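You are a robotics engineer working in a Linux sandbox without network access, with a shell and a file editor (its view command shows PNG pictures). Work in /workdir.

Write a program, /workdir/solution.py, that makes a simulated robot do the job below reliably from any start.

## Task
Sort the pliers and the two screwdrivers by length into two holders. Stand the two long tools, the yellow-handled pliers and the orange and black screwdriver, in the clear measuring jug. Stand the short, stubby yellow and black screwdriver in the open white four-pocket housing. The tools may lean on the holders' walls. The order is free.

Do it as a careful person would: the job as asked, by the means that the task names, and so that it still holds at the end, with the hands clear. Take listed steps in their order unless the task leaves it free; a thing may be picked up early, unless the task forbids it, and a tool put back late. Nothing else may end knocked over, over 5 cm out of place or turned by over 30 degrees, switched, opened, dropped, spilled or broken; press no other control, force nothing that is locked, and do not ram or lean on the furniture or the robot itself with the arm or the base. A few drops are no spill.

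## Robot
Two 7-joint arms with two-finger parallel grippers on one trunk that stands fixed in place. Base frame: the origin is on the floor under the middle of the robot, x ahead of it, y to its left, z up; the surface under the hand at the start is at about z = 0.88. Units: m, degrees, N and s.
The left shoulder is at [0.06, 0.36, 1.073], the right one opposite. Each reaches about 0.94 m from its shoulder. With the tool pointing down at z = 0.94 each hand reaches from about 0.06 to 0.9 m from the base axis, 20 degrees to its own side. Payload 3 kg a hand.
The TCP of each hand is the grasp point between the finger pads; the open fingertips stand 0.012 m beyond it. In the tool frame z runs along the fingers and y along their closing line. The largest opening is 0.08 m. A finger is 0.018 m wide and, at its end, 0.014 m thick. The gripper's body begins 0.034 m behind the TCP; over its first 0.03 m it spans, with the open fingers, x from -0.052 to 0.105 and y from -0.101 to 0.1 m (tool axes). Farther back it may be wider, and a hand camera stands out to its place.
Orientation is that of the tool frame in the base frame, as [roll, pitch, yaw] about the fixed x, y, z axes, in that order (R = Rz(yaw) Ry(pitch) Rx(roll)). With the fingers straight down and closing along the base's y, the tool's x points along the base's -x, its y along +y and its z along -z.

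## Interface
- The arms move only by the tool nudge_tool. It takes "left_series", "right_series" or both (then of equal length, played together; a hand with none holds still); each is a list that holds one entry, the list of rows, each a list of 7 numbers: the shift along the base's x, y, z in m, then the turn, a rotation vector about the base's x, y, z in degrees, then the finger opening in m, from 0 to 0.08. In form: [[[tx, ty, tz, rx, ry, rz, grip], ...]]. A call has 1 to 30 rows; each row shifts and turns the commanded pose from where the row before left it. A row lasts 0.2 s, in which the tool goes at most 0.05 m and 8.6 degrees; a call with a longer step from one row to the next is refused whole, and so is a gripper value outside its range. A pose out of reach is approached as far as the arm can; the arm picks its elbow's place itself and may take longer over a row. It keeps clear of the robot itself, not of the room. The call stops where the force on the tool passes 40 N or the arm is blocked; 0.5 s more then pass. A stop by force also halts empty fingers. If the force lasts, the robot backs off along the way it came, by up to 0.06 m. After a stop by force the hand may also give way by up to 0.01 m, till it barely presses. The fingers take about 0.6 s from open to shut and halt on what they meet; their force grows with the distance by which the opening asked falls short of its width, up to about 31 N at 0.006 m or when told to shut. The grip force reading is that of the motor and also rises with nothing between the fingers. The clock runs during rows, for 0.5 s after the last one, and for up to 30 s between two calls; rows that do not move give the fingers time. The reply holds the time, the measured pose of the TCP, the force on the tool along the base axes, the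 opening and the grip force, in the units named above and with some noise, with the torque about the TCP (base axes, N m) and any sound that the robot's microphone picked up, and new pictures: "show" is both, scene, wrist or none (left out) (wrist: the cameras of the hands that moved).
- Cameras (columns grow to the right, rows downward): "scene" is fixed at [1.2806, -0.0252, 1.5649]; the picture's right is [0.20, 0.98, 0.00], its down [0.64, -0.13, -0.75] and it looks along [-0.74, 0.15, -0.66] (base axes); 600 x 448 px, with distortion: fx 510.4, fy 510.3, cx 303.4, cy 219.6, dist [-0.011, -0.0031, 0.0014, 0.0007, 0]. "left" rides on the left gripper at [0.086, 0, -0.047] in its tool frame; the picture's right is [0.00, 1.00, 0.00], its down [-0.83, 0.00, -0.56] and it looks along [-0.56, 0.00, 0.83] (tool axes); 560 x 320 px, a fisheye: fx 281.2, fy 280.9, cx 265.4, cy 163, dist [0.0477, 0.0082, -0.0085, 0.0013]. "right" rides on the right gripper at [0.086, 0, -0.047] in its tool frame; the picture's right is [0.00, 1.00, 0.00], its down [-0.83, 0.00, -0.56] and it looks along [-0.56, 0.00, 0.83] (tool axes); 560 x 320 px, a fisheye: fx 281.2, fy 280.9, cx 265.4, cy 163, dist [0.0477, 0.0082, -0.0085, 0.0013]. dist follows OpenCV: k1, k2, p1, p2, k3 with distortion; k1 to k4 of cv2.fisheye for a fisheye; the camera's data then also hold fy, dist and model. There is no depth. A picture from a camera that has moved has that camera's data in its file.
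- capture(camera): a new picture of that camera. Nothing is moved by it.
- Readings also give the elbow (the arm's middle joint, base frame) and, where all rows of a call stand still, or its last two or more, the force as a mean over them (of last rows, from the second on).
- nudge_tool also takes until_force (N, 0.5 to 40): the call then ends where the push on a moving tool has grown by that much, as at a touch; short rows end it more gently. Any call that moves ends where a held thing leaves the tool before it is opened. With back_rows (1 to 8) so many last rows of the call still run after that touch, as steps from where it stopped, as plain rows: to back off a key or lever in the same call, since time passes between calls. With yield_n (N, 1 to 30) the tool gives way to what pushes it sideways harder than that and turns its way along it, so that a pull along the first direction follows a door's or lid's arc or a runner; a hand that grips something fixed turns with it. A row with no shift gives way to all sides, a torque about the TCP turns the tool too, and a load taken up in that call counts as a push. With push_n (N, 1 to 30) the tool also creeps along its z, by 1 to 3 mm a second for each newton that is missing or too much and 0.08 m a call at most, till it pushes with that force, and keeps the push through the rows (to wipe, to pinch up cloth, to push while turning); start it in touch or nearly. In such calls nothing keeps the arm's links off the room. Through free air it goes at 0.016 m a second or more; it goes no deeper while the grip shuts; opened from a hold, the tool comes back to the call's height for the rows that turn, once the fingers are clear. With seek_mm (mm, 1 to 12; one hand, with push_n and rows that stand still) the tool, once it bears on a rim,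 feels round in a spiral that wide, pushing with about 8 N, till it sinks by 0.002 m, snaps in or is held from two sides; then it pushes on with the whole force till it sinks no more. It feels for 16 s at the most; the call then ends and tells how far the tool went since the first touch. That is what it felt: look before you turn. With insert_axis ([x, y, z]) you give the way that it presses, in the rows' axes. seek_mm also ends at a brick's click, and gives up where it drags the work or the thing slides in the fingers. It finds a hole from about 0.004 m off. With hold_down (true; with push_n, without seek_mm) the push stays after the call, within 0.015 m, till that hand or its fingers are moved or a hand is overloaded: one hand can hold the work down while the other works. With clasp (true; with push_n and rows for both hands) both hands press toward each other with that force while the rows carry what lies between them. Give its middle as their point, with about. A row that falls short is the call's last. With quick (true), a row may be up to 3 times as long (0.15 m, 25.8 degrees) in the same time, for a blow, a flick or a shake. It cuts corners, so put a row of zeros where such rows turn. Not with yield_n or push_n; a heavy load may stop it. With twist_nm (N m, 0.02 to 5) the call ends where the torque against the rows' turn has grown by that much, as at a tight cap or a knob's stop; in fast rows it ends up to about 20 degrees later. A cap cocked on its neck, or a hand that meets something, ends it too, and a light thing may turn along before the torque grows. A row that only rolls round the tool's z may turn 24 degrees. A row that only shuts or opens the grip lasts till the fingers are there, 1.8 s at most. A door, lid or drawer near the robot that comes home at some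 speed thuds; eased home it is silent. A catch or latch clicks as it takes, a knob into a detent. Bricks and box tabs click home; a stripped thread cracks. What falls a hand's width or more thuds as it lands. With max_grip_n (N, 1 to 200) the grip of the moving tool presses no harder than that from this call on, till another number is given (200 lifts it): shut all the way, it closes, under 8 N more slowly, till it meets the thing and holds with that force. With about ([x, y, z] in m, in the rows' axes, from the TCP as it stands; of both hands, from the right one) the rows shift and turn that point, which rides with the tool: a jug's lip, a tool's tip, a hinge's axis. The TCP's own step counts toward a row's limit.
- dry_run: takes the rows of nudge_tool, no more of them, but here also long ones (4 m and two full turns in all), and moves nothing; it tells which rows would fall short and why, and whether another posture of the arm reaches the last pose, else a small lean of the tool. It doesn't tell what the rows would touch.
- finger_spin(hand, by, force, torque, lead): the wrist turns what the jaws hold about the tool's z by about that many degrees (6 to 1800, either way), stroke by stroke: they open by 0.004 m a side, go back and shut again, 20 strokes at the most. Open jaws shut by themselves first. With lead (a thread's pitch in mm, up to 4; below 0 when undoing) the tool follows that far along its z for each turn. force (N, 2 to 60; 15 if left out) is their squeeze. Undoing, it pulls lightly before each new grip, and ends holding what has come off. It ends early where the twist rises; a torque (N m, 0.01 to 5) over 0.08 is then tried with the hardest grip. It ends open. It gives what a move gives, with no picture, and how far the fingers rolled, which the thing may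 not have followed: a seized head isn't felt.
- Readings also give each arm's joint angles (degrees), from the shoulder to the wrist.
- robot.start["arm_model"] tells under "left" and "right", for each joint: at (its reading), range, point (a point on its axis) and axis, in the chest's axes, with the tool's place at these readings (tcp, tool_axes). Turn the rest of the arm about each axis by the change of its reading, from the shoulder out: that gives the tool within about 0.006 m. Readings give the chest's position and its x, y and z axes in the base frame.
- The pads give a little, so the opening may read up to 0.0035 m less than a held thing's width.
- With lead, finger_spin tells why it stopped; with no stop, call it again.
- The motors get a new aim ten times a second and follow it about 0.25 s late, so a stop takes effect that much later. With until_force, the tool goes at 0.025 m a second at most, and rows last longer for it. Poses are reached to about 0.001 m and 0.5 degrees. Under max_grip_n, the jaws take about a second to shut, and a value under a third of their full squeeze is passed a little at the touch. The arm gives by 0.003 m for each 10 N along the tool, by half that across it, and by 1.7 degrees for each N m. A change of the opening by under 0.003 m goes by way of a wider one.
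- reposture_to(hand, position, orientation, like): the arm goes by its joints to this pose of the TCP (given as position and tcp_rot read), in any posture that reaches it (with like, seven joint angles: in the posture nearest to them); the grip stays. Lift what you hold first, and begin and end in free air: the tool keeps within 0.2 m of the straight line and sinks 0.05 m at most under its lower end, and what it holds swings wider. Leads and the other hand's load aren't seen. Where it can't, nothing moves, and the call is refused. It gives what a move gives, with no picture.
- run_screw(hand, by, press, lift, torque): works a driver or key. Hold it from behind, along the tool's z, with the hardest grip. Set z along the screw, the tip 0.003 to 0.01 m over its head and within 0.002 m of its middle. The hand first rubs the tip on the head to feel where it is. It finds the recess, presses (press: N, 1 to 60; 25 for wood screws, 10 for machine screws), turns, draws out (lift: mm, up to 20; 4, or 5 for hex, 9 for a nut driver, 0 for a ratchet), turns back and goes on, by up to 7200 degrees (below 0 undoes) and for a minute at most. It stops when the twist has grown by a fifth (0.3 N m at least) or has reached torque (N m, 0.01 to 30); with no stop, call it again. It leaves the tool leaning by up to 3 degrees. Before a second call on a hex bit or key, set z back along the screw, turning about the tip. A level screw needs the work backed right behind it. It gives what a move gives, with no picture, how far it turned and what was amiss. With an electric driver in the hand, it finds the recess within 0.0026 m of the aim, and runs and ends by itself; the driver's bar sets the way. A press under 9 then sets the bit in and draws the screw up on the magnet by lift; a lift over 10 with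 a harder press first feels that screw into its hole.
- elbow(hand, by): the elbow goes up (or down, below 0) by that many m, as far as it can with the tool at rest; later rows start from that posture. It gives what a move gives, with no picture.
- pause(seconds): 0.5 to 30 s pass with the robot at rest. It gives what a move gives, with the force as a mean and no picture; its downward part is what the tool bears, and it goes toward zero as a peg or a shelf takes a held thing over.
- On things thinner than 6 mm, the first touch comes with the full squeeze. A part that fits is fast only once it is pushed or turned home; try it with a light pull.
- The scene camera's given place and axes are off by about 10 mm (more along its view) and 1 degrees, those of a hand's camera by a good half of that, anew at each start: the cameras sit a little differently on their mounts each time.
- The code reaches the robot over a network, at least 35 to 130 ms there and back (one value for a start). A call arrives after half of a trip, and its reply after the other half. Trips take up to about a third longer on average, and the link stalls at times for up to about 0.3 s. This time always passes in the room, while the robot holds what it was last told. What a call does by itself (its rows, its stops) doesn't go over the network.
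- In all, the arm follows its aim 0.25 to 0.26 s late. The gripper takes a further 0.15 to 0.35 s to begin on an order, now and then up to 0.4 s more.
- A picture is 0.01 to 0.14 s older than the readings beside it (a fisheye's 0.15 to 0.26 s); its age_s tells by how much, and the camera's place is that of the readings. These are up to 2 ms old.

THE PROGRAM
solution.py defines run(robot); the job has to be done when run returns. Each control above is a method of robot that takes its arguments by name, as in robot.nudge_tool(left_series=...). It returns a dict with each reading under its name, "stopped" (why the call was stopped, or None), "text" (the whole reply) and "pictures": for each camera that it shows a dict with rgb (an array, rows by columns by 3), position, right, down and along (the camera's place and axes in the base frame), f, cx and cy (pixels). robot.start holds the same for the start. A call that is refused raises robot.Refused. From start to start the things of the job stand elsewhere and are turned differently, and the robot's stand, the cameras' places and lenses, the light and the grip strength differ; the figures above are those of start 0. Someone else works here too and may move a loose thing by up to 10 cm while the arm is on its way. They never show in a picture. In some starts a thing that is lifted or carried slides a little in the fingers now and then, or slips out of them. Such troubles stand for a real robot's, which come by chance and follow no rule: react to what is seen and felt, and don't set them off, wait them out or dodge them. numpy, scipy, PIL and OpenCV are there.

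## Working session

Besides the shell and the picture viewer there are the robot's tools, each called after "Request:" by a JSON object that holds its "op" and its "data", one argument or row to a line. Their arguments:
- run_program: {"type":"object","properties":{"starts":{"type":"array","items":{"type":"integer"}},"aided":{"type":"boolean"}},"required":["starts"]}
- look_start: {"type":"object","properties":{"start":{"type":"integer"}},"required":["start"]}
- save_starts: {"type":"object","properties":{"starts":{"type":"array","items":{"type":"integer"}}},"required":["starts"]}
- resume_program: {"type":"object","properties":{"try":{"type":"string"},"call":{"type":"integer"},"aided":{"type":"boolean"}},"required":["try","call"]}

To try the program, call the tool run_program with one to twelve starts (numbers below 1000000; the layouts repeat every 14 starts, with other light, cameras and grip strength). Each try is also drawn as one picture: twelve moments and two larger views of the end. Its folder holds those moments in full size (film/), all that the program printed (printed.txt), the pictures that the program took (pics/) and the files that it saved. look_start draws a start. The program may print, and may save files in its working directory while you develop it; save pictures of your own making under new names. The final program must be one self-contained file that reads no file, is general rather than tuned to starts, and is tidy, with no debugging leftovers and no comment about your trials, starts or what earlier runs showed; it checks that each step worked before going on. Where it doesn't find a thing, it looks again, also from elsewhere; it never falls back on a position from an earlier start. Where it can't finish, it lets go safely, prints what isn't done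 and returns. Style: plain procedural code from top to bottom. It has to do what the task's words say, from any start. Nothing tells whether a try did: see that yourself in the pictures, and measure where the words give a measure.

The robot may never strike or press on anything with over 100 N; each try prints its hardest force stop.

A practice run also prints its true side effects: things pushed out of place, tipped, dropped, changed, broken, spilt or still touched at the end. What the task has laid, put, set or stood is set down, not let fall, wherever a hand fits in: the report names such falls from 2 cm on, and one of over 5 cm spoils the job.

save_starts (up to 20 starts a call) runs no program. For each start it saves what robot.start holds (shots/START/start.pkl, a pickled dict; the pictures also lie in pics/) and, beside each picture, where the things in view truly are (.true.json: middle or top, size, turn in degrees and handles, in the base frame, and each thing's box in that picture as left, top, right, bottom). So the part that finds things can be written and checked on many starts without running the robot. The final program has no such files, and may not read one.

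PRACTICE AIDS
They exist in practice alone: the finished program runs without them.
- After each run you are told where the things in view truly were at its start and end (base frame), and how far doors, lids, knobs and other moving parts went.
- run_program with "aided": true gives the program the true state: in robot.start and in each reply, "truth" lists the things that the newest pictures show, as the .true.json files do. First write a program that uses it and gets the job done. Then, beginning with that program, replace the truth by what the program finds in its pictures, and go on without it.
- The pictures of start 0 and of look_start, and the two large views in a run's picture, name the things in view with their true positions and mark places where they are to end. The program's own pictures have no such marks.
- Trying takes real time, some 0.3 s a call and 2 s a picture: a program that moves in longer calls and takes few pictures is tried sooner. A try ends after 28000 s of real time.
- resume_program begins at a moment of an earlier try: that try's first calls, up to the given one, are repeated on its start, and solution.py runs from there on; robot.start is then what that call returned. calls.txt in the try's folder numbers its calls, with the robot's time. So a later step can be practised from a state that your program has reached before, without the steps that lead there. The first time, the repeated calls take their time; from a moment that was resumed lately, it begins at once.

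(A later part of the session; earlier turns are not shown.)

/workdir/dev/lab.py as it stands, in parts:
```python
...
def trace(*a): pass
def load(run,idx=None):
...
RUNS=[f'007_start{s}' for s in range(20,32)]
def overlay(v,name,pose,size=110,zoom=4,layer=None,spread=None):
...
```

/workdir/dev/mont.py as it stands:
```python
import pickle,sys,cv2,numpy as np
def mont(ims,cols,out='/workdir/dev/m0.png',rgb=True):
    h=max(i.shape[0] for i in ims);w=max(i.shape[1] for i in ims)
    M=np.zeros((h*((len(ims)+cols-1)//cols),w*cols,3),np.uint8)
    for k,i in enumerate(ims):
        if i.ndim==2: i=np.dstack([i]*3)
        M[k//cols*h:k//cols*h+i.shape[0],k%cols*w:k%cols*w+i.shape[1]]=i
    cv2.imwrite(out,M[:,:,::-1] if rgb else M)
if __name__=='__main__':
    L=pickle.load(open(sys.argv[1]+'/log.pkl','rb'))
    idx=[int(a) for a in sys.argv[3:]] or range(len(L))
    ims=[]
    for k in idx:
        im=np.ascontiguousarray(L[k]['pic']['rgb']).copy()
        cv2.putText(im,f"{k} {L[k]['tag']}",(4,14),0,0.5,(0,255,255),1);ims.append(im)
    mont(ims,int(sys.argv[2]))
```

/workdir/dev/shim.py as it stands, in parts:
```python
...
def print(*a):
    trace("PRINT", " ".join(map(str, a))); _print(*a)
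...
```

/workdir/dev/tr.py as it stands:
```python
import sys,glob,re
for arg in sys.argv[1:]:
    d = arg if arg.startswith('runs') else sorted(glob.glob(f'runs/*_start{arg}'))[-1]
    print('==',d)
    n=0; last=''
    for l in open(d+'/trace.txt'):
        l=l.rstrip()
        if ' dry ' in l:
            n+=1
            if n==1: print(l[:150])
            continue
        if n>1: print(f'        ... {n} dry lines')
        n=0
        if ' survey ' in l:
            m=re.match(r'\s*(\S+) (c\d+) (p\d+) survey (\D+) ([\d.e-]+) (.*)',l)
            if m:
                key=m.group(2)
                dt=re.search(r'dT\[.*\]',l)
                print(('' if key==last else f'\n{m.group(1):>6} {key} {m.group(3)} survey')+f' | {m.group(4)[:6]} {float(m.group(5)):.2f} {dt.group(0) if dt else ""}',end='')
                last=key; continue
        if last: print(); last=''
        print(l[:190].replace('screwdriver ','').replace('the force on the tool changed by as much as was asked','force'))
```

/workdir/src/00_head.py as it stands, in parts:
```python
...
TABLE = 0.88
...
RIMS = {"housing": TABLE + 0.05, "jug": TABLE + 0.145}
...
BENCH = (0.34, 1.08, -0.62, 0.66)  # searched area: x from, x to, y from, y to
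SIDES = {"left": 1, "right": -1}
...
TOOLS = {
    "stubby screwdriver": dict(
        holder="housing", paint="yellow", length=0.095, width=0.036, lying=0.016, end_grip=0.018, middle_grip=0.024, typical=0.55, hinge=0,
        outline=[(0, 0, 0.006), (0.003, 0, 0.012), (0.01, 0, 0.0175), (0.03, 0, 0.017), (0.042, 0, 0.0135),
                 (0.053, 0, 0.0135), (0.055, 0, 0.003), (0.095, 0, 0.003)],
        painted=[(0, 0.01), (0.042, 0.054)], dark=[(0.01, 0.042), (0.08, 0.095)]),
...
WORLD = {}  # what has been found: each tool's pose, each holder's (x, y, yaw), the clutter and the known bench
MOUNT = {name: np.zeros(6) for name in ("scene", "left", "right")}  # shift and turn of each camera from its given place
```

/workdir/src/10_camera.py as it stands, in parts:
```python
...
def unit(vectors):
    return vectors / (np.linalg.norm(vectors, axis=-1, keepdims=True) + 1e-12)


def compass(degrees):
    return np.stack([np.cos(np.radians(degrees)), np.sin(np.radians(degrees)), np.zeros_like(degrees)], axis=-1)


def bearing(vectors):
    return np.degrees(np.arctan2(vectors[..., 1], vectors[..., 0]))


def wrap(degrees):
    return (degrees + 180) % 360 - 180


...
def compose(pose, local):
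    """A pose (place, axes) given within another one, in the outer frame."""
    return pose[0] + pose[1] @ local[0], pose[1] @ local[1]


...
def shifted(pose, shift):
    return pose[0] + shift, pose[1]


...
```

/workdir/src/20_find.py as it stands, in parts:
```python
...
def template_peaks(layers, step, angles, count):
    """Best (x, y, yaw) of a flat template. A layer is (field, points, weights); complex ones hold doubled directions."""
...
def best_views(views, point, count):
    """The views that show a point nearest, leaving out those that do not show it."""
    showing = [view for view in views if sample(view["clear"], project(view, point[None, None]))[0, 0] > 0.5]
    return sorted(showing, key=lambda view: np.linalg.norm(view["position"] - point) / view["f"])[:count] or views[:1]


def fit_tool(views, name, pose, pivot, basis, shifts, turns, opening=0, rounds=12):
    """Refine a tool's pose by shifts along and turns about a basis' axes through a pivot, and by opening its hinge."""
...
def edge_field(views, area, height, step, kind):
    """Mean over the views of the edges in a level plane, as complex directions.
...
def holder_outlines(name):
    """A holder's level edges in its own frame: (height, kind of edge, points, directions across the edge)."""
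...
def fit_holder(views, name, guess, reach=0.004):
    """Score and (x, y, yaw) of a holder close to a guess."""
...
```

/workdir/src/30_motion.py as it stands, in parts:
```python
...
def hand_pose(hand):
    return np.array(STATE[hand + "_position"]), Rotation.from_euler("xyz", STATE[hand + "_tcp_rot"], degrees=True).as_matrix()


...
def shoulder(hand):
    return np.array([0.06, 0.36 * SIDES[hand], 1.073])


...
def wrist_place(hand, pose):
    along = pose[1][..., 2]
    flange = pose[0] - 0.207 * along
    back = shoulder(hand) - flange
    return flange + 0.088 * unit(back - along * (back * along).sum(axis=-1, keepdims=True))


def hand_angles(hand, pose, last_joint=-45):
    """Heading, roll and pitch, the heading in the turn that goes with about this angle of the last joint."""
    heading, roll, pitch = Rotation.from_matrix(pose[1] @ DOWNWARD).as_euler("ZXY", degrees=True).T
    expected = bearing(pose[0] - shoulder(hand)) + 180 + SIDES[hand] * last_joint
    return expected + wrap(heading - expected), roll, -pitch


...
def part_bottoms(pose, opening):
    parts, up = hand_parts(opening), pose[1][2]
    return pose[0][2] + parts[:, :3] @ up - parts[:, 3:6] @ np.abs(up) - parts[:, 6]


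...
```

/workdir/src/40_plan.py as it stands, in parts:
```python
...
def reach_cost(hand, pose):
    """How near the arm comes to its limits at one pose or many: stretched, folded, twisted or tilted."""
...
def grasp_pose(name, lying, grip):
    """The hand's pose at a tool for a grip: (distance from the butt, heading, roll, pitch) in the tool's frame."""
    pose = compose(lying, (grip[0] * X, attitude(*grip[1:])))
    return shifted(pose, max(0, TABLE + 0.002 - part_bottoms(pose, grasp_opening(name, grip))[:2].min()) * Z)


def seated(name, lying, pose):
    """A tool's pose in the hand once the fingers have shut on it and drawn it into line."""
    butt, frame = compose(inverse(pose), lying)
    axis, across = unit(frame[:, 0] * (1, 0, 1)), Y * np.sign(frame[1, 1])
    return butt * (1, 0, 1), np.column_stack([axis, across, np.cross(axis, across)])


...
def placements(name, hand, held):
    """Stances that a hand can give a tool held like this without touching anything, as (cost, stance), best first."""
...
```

```bash
cd /workdir && cat > dev/t9.py <<'EOF'
exec(open('/workdir/dev/lab.py').read())
import re,collections
D=pickle.load(open('runs/014_start45/reach.pkl','rb'))
rows=[]
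for hand,pose,text,n in D:
    st=np.linalg.norm(wrist_place(hand,pose)-shoulder(hand))
    ok='every row' in text
    why=re.search(r'\(row \d+: ([^;(]*)',text); why=why.group(1) if why else ''
    other='another posture' in text
    middle = bearing(pose[0] - shoulder(hand)) + 180 - 45 * SIDES[hand]
    tw=wrap(hand_angles(hand, pose)[0] - middle)*SIDES[hand]
    fl=pose[0]-0.207*pose[1][:,2]
    r=unit(fl-shoulder(hand)); z=pose[1][:,2]
    q6=np.degrees(np.arccos(r@z))
    side=z@unit(np.cross(Z,r)); up=z@np.cross(r,unit(np.cross(Z,r)))
    rows.append((st,ok,why,other,tw,q6,np.degrees(np.arctan2(side,-up))*SIDES[hand],pose[0][2],text,np.linalg.norm(fl-shoulder(hand)),float(reach_cost(hand,pose))))
for k,v in collections.Counter((r[1],r[2],r[3]) for r in rows).most_common(): print(k,v)
R=np.array([(r[9],r[5],r[1],r[4],r[6],r[10],r[3]) for r in rows],float)
print('flange distance (rows) x angle of tool to the flange direction (cols): failures/total, twist<140')
A=[0,10,15,20,25,30,35,40,50,60,80,100,130,180]
print('     '+' '.join(f'{a:>6}' for a in A[:-1]))
for d in np.arange(0.2,0.82,0.05):
    line=f'{d:.2f} '
    for a,b in zip(A,A[1:]):
        m=(R[:,0]>=d)&(R[:,0]<d+0.05)&(R[:,1]>=a)&(R[:,1]<b)&(np.abs(R[:,3])<140)
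        line+=f'{int((1-R[m,2]).sum()):>3}/{m.sum():<3}' if m.any() else '       '
    print(line)
print('by twist',[(a,int((1-R[m,2]).sum()),int(m.sum())) for a in range(-180,180,10) for m in [(R[:,3]>=a)&(R[:,3]<a+10)&(R[:,1]>45)&(R[:,0]>0.4)] if (1-R[m,2]).sum()])
EOF
python3 dev/t9.py 2>&1 | head -60
```

```text
(True, '', False) 1375
(False, 'the arm is stretched', True) 109
(False, 'joint 7 at its end ', True) 7
(False, 'the arm would meet the other arm', True) 7
(False, 'joint 2, 7 at its end ', True) 1
(False, 'the arm is stretched', False) 1
flange distance (rows) x angle of tool to the flange direction (cols): failures/total, twist<140
          0     10     15     20     25     30     35     40     50     60     80    100    130
0.20                        0/1           0/1                                                   
0.25                                             0/1    0/1    0/3    0/2                       
0.30                        0/2                         0/3    0/2    0/10   0/1                
0.35                 0/1                  0/1    0/3    0/3    0/3    0/10   0/6    0/1         
0.40                        0/1    0/2           0/1    0/7    0/9    0/16   0/20   0/6         
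0.45                               0/1    0/2    0/2    0/4    0/3    0/20   0/30   0/26        
0.50                               0/1    0/5    0/2    0/8    0/11   0/30   0/24   0/32   0/5  
0.55                                      0/1    0/4    0/7    0/7    0/32   0/26   0/37   0/21 
0.60                 0/1    0/2    0/1           0/3    0/10   0/9    0/37   0/31   0/42   0/22 
0.65                               0/4    0/4    0/3    0/10   0/17   0/35   0/29   0/55   0/20 
0.70                               0/1    0/3    0/2    0/11   0/9    0/41   2/44   2/71  11/28 
0.75                                             2/3    2/3    2/9    8/28  17/39  29/50   7/7  
0.80                                                                         4/4                
by twist [(-180, 8, 33), (-170, 3, 50), (-160, 6, 36), (-150, 5, 28), (-140, 1, 23), (-130, 4, 26), (-120, 3, 23), (-110, 2, 26), (-90, 3, 41), (-80, 3, 39), (-70, 5, 41), (-60, 2, 33), (-50, 4, 40), (-40, 4, 46), (-30, 5, 38), (-20, 3, 55), (-10, 5, 48), (0, 5, 38), (10, 1, 40), (20, 2, 26), (30, 3, 29), (40, 3, 26), (50, 3, 27), (60, 1, 36), (70, 3, 40), (90, 5, 46), (100, 5, 48), (110, 5, 35), (120, 2, 42), (130, 2, 34), (140, 7, 50), (150, 2, 46), (160, 4, 46), (170, 4, 38)]
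```

```bash
cd /workdir
cat > dev/t10.py <<'EOF'
exec(open('/workdir/dev/lab.py').read())
for run,idx in (('012_start42',[15,16,17]),('012_start43',[15,16,17]),('012_start43',[29,30,31]),('012_start43',[43,44,45])):
    V,T=load(run,idx)
    hand=list(V[0]['held'])[0]; name,held=V[0]['held'][hand]
    t=T[name]; print(t)
    e=compose(hand_pose(hand),held)
    print(name,'expected mid',e[0]+e[1][:,0]*TOOLS[name]['length']/2,'axis',e[1][:,0])
    print(MOUNT)
EOF
python3 dev/t10.py 2>&1 | cut -c1-420
```

```text
{'name': 'stubby screwdriver', 'centre': [0.704, 0.068, 0.993], 'size': [0.095, 0.036, 0.033], 'yaw': -43.0, 'tilt': 80, 'foot_top_z': [0.942, 1.045], 'handles': [[0.699, 0.073, 1.019]]}
stubby screwdriver expected mid [0.7035 0.0678 0.9922] axis [ 0.1503 -0.1663 -0.9746]
{'scene': array([-0.0096,  0.0051,  0.0031,  0.0212, -0.0047,  0.018 ]), 'left': array([ 0.0001,  0.0053, -0.0011,  0.0039,  0.0028,  0.0054]), 'right': array([ 0.0087,  0.0005,  0.0083,  0.0021, -0.0013, -0.0024])}
{'name': 'stubby screwdriver', 'centre': [0.813, -0.144, 0.994], 'size': [0.095, 0.036, 0.033], 'yaw': 178.0, 'tilt': 77, 'foot_top_z': [0.944, 1.045], 'handles': [[0.819, -0.144, 1.02]]}
stubby screwdriver expected mid [ 0.8113 -0.1438  0.9932] axis [-0.2218  0.0287 -0.9747]
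{'scene': array([ 0.0022,  0.0093,  0.0004,  0.011 , -0.0061, -0.0032]), 'left': array([ 0.0076,  0.0013, -0.0115,  0.0062,  0.0041,  0.0008]), 'right': array([-0.0005, -0.0044, -0.0001,  0.0105, -0.0182, -0.0057])}
{'name': 'pliers', 'centre': [0.785, 0.102, 1.127], 'size': [0.173, 0.04, 0.016], 'yaw': 163.0, 'tilt': 84, 'foot_top_z': [1.04, 1.214], 'handles': [[0.787, 0.093, 1.167]]}
pliers expected mid [0.7823 0.0941 1.1266] axis [-0.0789  0.0222 -0.9966]
{'scene': array([ 0.0022,  0.0093,  0.0004,  0.011 , -0.0061, -0.0032]), 'left': array([ 0.0076,  0.0013, -0.0115,  0.0062,  0.0041,  0.0008]), 'right': array([-0.0005, -0.0044, -0.0001,  0.0105, -0.0182, -0.0057])}
{'name': 'cross screwdriver', 'centre': [0.736, 0.139, 1.165], 'size': [0.204, 0.034, 0.031], 'yaw': -16.0, 'tilt': 95, 'foot_top_z': [1.061, 1.27], 'handles': [[0.728, 0.142, 1.221]]}
long screwdriver expected mid [0.7364 0.1387 1.1669] axis [ 0.16   -0.0592 -0.9853]
{'scene': array([ 0.0022,  0.0093,  0.0004,  0.011 , -0.0061, -0.0032]), 'left': array([ 0.0076,  0.0013, -0.0115,  0.0062,  0.0041,  0.0008]), 'right': array([-0.0005, -0.0044, -0.0001,  0.0105, -0.0182, -0.0057])}
```

```bash
cd /workdir && cat > dev/t11.py <<'EOF'
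exec(open('/workdir/dev/lab.py').read())
ims=[]
for run,idx in (('012_start42',[15,16,17]),('012_start43',[15,16,17]),('012_start43',[43,44,45])):
    V,T=load(run,idx)
    hand=list(V[0]['held'])[0]; name,held=V[0]['held'][hand]
    e=compose(hand_pose(hand),held)
    for v in V:
        size=(300 if v['camera']==hand else 130 if v['camera']!='scene' else 70)*(1.6 if name[0]=='l' and v['camera']!=hand else 1)
        im=overlay(v,name,e,size,400/size)
        ims.append(cv2.resize(im,(400,400)))
        print(run,v['camera'],fit_tool([v],name,e,*hand_pose(hand),(0,0,0),(0,0,0),rounds=1)[0])
im=np.vstack([np.hstack(ims[i:i+3]) for i in range(0,len(ims),3)])
cv2.imwrite('dev/m0.png',im[...,::-1])
EOF
python3 dev/t11.py
```

```text
012_start42 left 0.6752350232126184
012_start42 right 0.701036249940691
012_start42 scene 0.0
012_start43 left 0.2505554119453235
012_start43 right 1.1648498417388649
012_start43 scene 0.9554052569727316
012_start43 right 0.5734477289171244
012_start43 left 1.1073413402839274
012_start43 scene 0.6082339988864922
```

View /workdir/dev/m0.png

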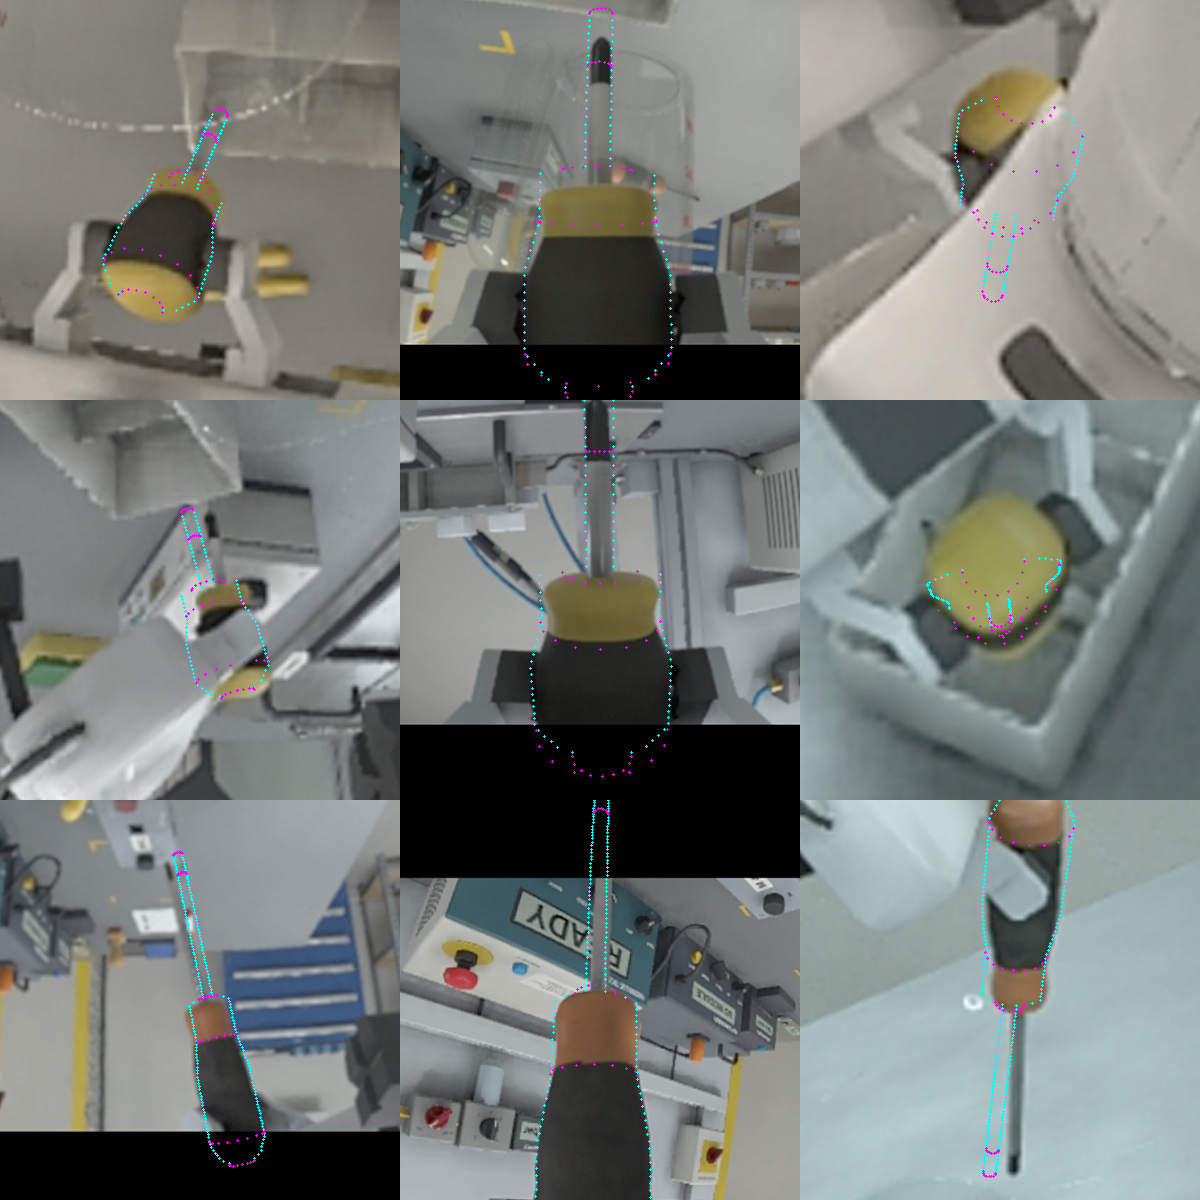

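```bash
cd /workdir && cat > dev/t12.py <<'EOF'
exec(open('/workdir/dev/lab.py').read())
ims=[]
for run,idx in (('012_start42',[24,25]),('012_start42',[39,40]),('012_start43',[24,25])):
    V,T=load(run,idx)
    for v in V:
        pose=v['world']['pliers']
        im=overlay(v,'pliers',pose,330,1.5); ims.append(im)
    ims.append(overlay(v,'pliers',pose,330,1.5,layer=1))
im=np.vstack([np.hstack(ims[i:i+3]) for i in range(0,len(ims),3)])
cv2.imwrite('dev/m0.png',cv2.resize(im[...,::-1],None,fx=0.8,fy=0.8))
EOF
python3 dev/t12.py
```

```text
(no output)
```

View /workdir/dev/m0.png

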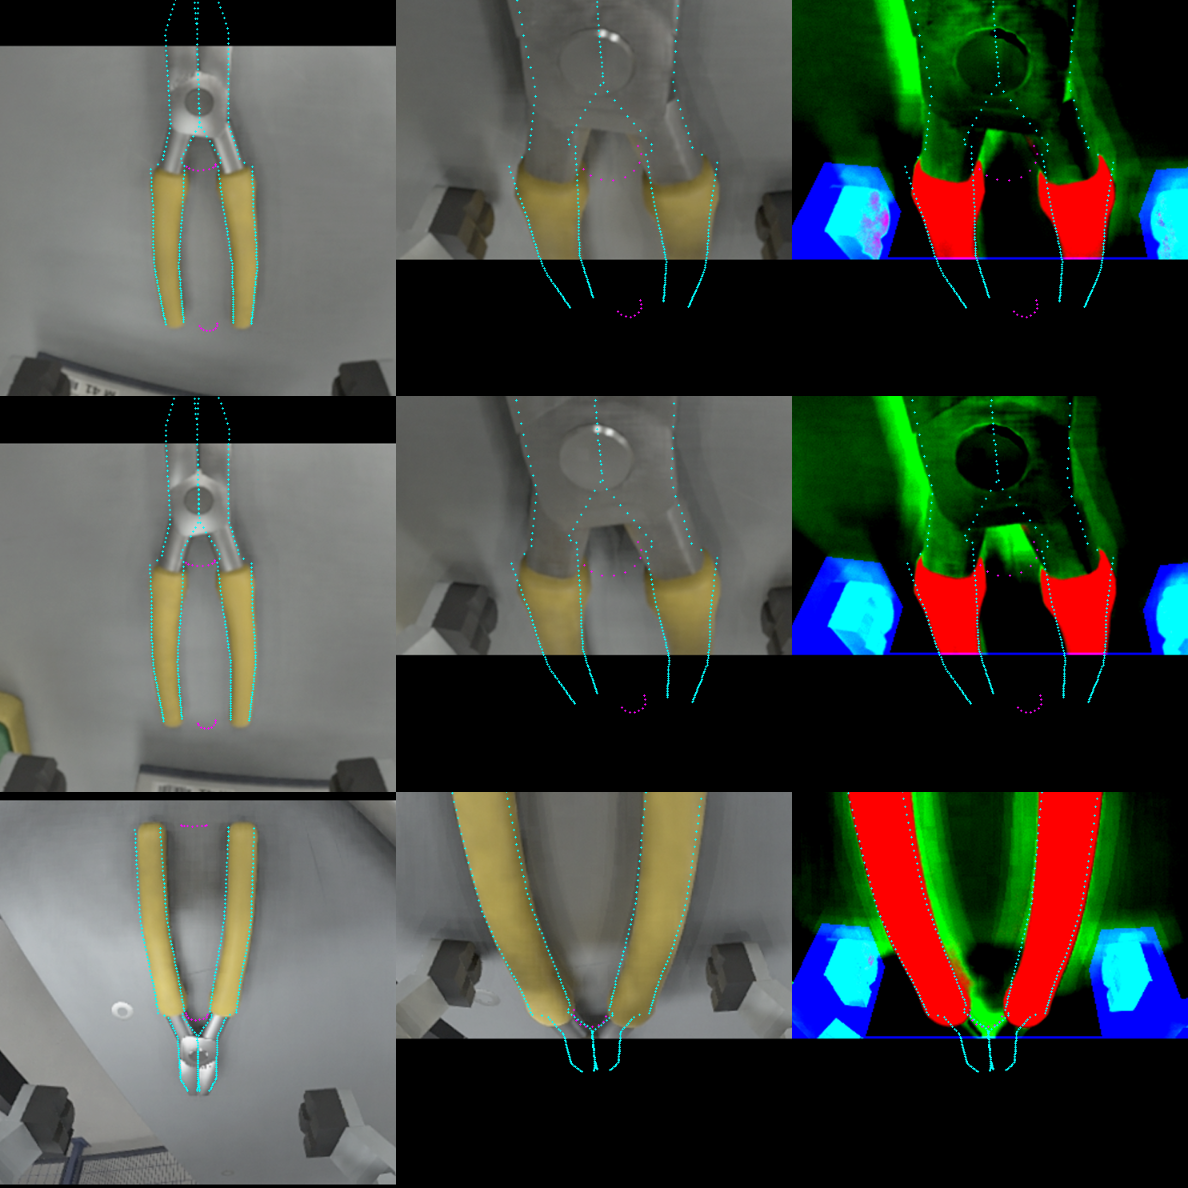

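```bash
cd /workdir && cat > dev/t9.py <<'EOF'
exec(open('/workdir/dev/lab.py').read())
import re,collections
D=pickle.load(open('runs/014_start45/reach.pkl','rb'))
C=collections.Counter()
for hand,pose,text,n in D:
    st=max(np.linalg.norm(wrist_place(hand,p)-shoulder(hand)) for p in (pose,shifted(pose,0.15*Z)))
    ok='every row' in text
    why=re.search(r'\(row \d+: ([^;(]*)',text); why=why.group(1) if why else ''
    middle = bearing(pose[0] - shoulder(hand)) + 180 - 45 * SIDES[hand]
    tw=wrap(hand_angles(hand, pose)[0] - middle)*SIDES[hand]
    C[(st>0.715,abs(tw)>165,ok,why)]+=1
    if not ok and st<0.715: print(hand,pose[0].round(2),np.round(hand_angles(hand,pose)),round(st,3),round(tw),text[:170])
for k,v in C.items(): print(k,v)
EOF
python3 dev/t9.py
```

```text
left [ 0.55 -0.13  1.04] [235.  10. -66.] 0.687 146 left hand would fall short: row 4, 5 (row 4: the arm would meet the other arm; short by 0.015 m and 2.0 degrees; another posture of the arm reaches the last pose)
right [0.47 0.25 1.04] [157.   0. -28.] 0.697 124 right hand would fall short: row 3, 4 (row 3: the arm would meet the other arm; short by 0.051 m and 3.0 degrees; another posture of the arm reaches the last pose)
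left [0.87 0.12 0.9 ] [-60.  -9.  36.] 0.704 -178 left hand would fall short: row 9 (row 9: joint 2, 7 at its end (1 is at the shoulder); short by 0.068 m and 0.0 degrees; another posture of the arm reaches the last pose
left [ 0.49 -0.09  0.97] [258.   5. -60.] 0.691 169 left hand would fall short: row 4 (row 4: the arm would meet the other arm; short by 0.018 m and 3.0 degrees; another posture of the arm reaches the last pose)
right [0.58 0.11 1.04] [295.   9.  51.] 0.712 -28 right hand would fall short: row 6 (row 6: the arm would meet the other arm; short by 0.147 m and 0.0 degrees; another posture of the arm reaches the last pose)
right [0.48 0.25 1.04] [182.  11. -35.] 0.673 98 right hand would fall short: row 3, 4 (row 3: the arm would meet the other arm; short by 0.04 m and 2.0 degrees; another posture of the arm reaches the last pose)
(np.False_, np.False_, True, '') 1236
(np.False_, np.True_, True, '') 108
(np.True_, np.False_, False, 'the arm is stretched') 102
(np.True_, np.True_, False, 'joint 7 at its end ') 5
(np.True_, np.False_, True, '') 29
(np.True_, np.True_, False, 'the arm is stretched') 8
(np.False_, np.False_, False, 'the arm would meet the other arm') 4
(np.False_, np.True_, False, 'joint 2, 7 at its end ') 1
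(np.True_, np.False_, False, 'the arm would meet the other arm') 2
(np.False_, np.True_, False, 'the arm would meet the other arm') 1
(np.True_, np.False_, False, 'joint 7 at its end ') 2
(np.True_, np.True_, True, '') 2
```

```bash
cd /workdir && cat > dev/t13.py <<'EOF'
exec(open('/workdir/dev/lab.py').read())
name='pliers'
for run in RUNS:
    WORLD.clear(); WORLD.update(pickle.load(open(f'/workdir/dev/world_{run}.pkl','rb')))
    line=f'{run[-2:]} L{int(run[-2:])%14:<2} jug {WORLD["jug"][:2].round(2)} {wrap(WORLD["jug"][2]):4.0f} '
    level=(Z*(TABLE+TOOLS[name]['lying']),np.eye(3))
    for hand in SIDES:
        line+=' | '+hand[0]
        for grip in [(0.022,0,0,45),(0.022,0,0,36),(0.022,0,0,54),(0.017,0,0,45),(0.017,0,0,36),(0.022,180,0,-28),(0.017,180,0,-28)]:
            held=seated(name,level,grasp_pose(name,level,grip))
            o=placements(name,hand,held)
            line+=f' {o[0][0]:4.1f}/{len(o):<3}' if o else '    -    '
    print(line)
for p in (45,54,60,36,-28,-32): 
    g=(0.022,0 if p>0 else 180,0,p); pose=grasp_pose(name,level,g); print(p,pose[0],part_bottoms(pose,0.08).round(3))
EOF
python3 dev/t13.py
```

```text
20 L6  jug [0.79 0.11]  -39  | l  2.9/10   3.1/21   4.2/4    2.5/21   2.8/30   4.3/3    3.7/14  | r  4.1/4    4.7/4    4.0/2    3.0/11   3.4/15   5.4/6    4.9/34 
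21 L7  jug [0.78 0.14] -117  | l  2.0/26   2.2/19   4.3/3    2.3/31   2.3/34   3.7/6    3.2/26  | r  6.5/1    6.7/1      -      4.6/7    4.1/8    6.2/3    5.4/15 
22 L8  jug [0.72 0.09]   96  | l  2.7/12   2.2/14   2.8/4    2.1/27   2.4/21   3.9/5    3.9/14  | r  4.1/8    2.4/26   4.1/4    2.7/16   2.8/26   3.6/10   3.3/24 
23 L9  jug [0.84 0.15]  100  | l  2.6/5    2.7/25   5.1/1    2.8/4    2.6/33   4.5/7    3.3/28  | r    -      6.3/3    7.9/2    6.0/8    5.9/10   9.3/3    6.0/33 
24 L10 jug [0.64 0.12]  -89  | l  3.4/4    2.0/10   4.4/3    3.0/15   2.5/11   5.0/1    3.4/10  | r  3.1/15   2.4/20   3.2/2    2.6/20   1.8/27   4.0/3    3.6/25 
25 L11 jug [0.77 0.15]   94  | l  2.1/19   2.7/16   5.2/2    2.7/27   1.7/31   3.5/5    3.5/19  | r  4.5/3    5.3/5    5.3/3    3.0/6    3.8/13   4.9/8    4.7/29 
26 L12 jug [0.81 0.18]   -1  | l  2.9/8    2.8/22     -      3.3/19   3.0/23   6.0/1    3.9/9   | r  6.8/3    7.6/1      -      5.1/8    5.0/7    8.1/2    6.3/22 
27 L13 jug [0.89 0.15]  -21  | l  5.9/2    5.7/2      -      4.2/3    3.8/10   4.9/7    5.1/25  | r    -        -        -        -        -        -     10.6/1  
28 L0  jug [0.71 0.22]  -69  | l  2.5/10   2.5/16   3.9/2    1.8/19   3.1/17   4.2/5    3.8/16  | r  5.8/2    4.9/5    4.8/2    4.4/5    3.8/18   4.7/5    5.2/16 
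29 L1  jug [0.77 0.1 ]   92  | l  2.2/17   2.8/26   2.7/1    1.8/27   1.8/31   4.2/8    2.7/30  | r  4.5/8    4.9/6    3.3/4    2.9/18   3.3/16   4.5/17   4.3/33 
30 L2  jug [0.82 0.1 ]   95  | l  2.6/9    2.6/28   4.7/2    2.8/16   2.2/42   3.8/9    2.9/34  | r  4.1/6    4.6/3    4.5/4    3.4/6    3.6/10   5.9/7    5.5/22 
31 L3  jug [0.94 0.19]  154  | l  6.1/1      -        -      5.1/6    5.6/6      -      6.3/9   | r    -        -        -        -        -        -        -    
45 [0.022  0.     0.8968] [0.882 0.882 0.901 0.901 0.907 0.914 0.893 0.927 0.991 0.971]
54 [0.022  0.     0.8963] [0.882 0.882 0.898 0.898 0.9   0.905 0.882 0.913 0.991 0.964]
60 [0.022  0.     0.8958] [0.882 0.882 0.895 0.895 0.895 0.898 0.874 0.903 0.99  0.957]
36 [0.022 0.    0.897] [0.882 0.882 0.905 0.905 0.913 0.923 0.904 0.938 0.987 0.976]
-28 [0.022  0.     0.8968] [0.882 0.882 0.907 0.907 0.918 0.93  0.952 0.946 0.894 0.928]
-32 [0.022  0.     0.8969] [0.882 0.882 0.906 0.906 0.916 0.927 0.953 0.942 0.886 0.92 ]
```

```bash
cd /workdir && cat > dev/t14.py <<'EOF'
exec(open('/workdir/dev/lab.py').read())
rng=np.random.default_rng(0)
for run in RUNS:
    V,T=load(run);V=[v for v in V if v['tag']=='survey']
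    W=pickle.load(open(f'/workdir/dev/world_{run}.pkl','rb'))
    line=run[-2:]
    for name in RIMS:
        step, layers = 0.0025, []
        for height, kind, edges in holder_outlines(name):
            field = edge_field(V, BENCH, height, step, kind)
            layers.append((ndimage.gaussian_filter(field, 0.6), edges, np.exp(2j * np.radians(edges[:, 2])) / len(edges)))
        angles = range(0, 180, 4) if name == "housing" else range(0, 360, 45)
        fits=[fit_holder(best_views(V, np.array([x, y, TABLE + 0.03]), 8), name, np.array([x, y, yaw])) for x, y, yaw in template_peaks(layers, step, angles, 6)]
        line+=f' {name} '+' '.join(f'{s:.2f}@{np.linalg.norm(p[:2]-W[name][:2])*100:.0f}' for s,p in fits)
    print(line,flush=True)
for run,idx,name in (('012_start43',[15,16,17],'housing'),('012_start43',[18,19,20],'housing'),('012_start42',[18,19,20],'housing'),('012_start43',[29,30,31],'jug'),('012_start43',[32,33,34],'jug'),('012_start43',[46,47,48],'jug')):
    V,T=load(run,idx); g=V[0]['world'][name]
    print(run,name,'at',round(fit_holder(V,name,g,0.003)[0],2),'off',np.sort([round(fit_holder(V,name,g+np.append(rng.uniform(0.02,0.1)*compass(np.array(rng.uniform(0,360)))[:2],rng.uniform(-20,20)),0.003)[0],2) for _ in range(12)]))
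EOF
time python3 dev/t14.py
```

```text
20 housing 0.51@0 0.35@5 0.34@5 0.21@10 0.19@10 0.12@36 jug 0.40@0 0.24@60 0.16@30 0.16@34 0.15@28 0.21@49
21 housing 0.56@0 0.40@5 0.34@5 0.25@10 0.19@10 0.15@33 jug 0.40@0 0.24@57 0.23@45 0.15@14 0.17@36 0.15@62
22 housing 0.51@0 0.36@5 0.32@5 0.23@10 0.18@10 0.15@23 jug 0.38@0 0.17@20 0.20@45 0.22@51 0.14@31 0.16@27
23 housing 0.51@0 0.34@5 0.34@5 0.20@10 0.20@10 0.15@29 jug 0.39@0 0.24@56 0.21@43 0.16@64 0.16@34 0.16@22
24 housing 0.52@0 0.37@5 0.33@5 0.22@10 0.14@40 0.20@10 jug 0.40@0 0.24@63 0.20@52 0.18@44 0.21@25 0.15@60
25 housing 0.34@0 0.23@5 0.22@5 0.13@38 0.13@36 0.13@10 jug 0.41@0 0.20@20 0.21@48 0.19@59 0.13@64 0.15@40
26 housing 0.53@0 0.36@5 0.33@5 0.22@10 0.24@3 0.21@10 jug 0.39@0 0.21@23 0.21@27 0.18@18 0.18@29 0.16@18
27 housing 0.51@0 0.31@5 0.32@5 0.20@10 0.20@10 0.16@31 jug 0.34@0 0.20@30 0.17@30 0.18@26 0.16@64 0.22@54
28 housing 0.56@0 0.41@5 0.35@5 0.26@10 0.22@10 0.13@23 jug 0.39@0 0.14@64 0.14@45 0.13@16 0.16@66 0.14@52
29 housing 0.49@0 0.34@5 0.34@5 0.21@10 0.21@10 0.14@31 jug 0.43@0 0.17@23 0.19@16 0.21@50 0.15@40 0.13@53
30 housing 0.45@0 0.34@5 0.28@5 0.23@10 0.18@10 0.15@32 jug 0.39@0 0.15@26 0.17@18 0.17@19 0.14@62 0.13@62
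31 housing 0.55@0 0.36@5 0.36@5 0.22@10 0.19@10 0.13@46 jug 0.35@0 0.18@62 0.17@33 0.18@22 0.13@25 0.14@46
012_start43 housing at 0.32 off [0.02 0.02 0.03 0.05 0.05 0.06 0.07 0.07 0.08 0.09 0.11 0.14]
012_start43 housing at 0.23 off [0.02 0.02 0.03 0.04 0.04 0.05 0.06 0.06 0.07 0.08 0.09 0.12]
012_start42 housing at 0.22 off [0.04 0.04 0.04 0.04 0.05 0.05 0.05 0.06 0.07 0.08 0.14 0.2 ]
012_start43 jug at 0.3 off [0.03 0.03 0.03 0.04 0.04 0.05 0.06 0.06 0.07 0.07 0.24 0.27]
012_start43 jug at 0.21 off [0.02 0.03 0.05 0.05 0.05 0.06 0.06 0.08 0.08 0.09 0.14 0.19]
012_start43 jug at 0.23 off [0.02 0.03 0.04 0.04 0.05 0.05 0.05 0.09 0.09 0.09 0.13 0.18]
real	0m33.513s
user	0m33.132s
sys	0m0.588s
```

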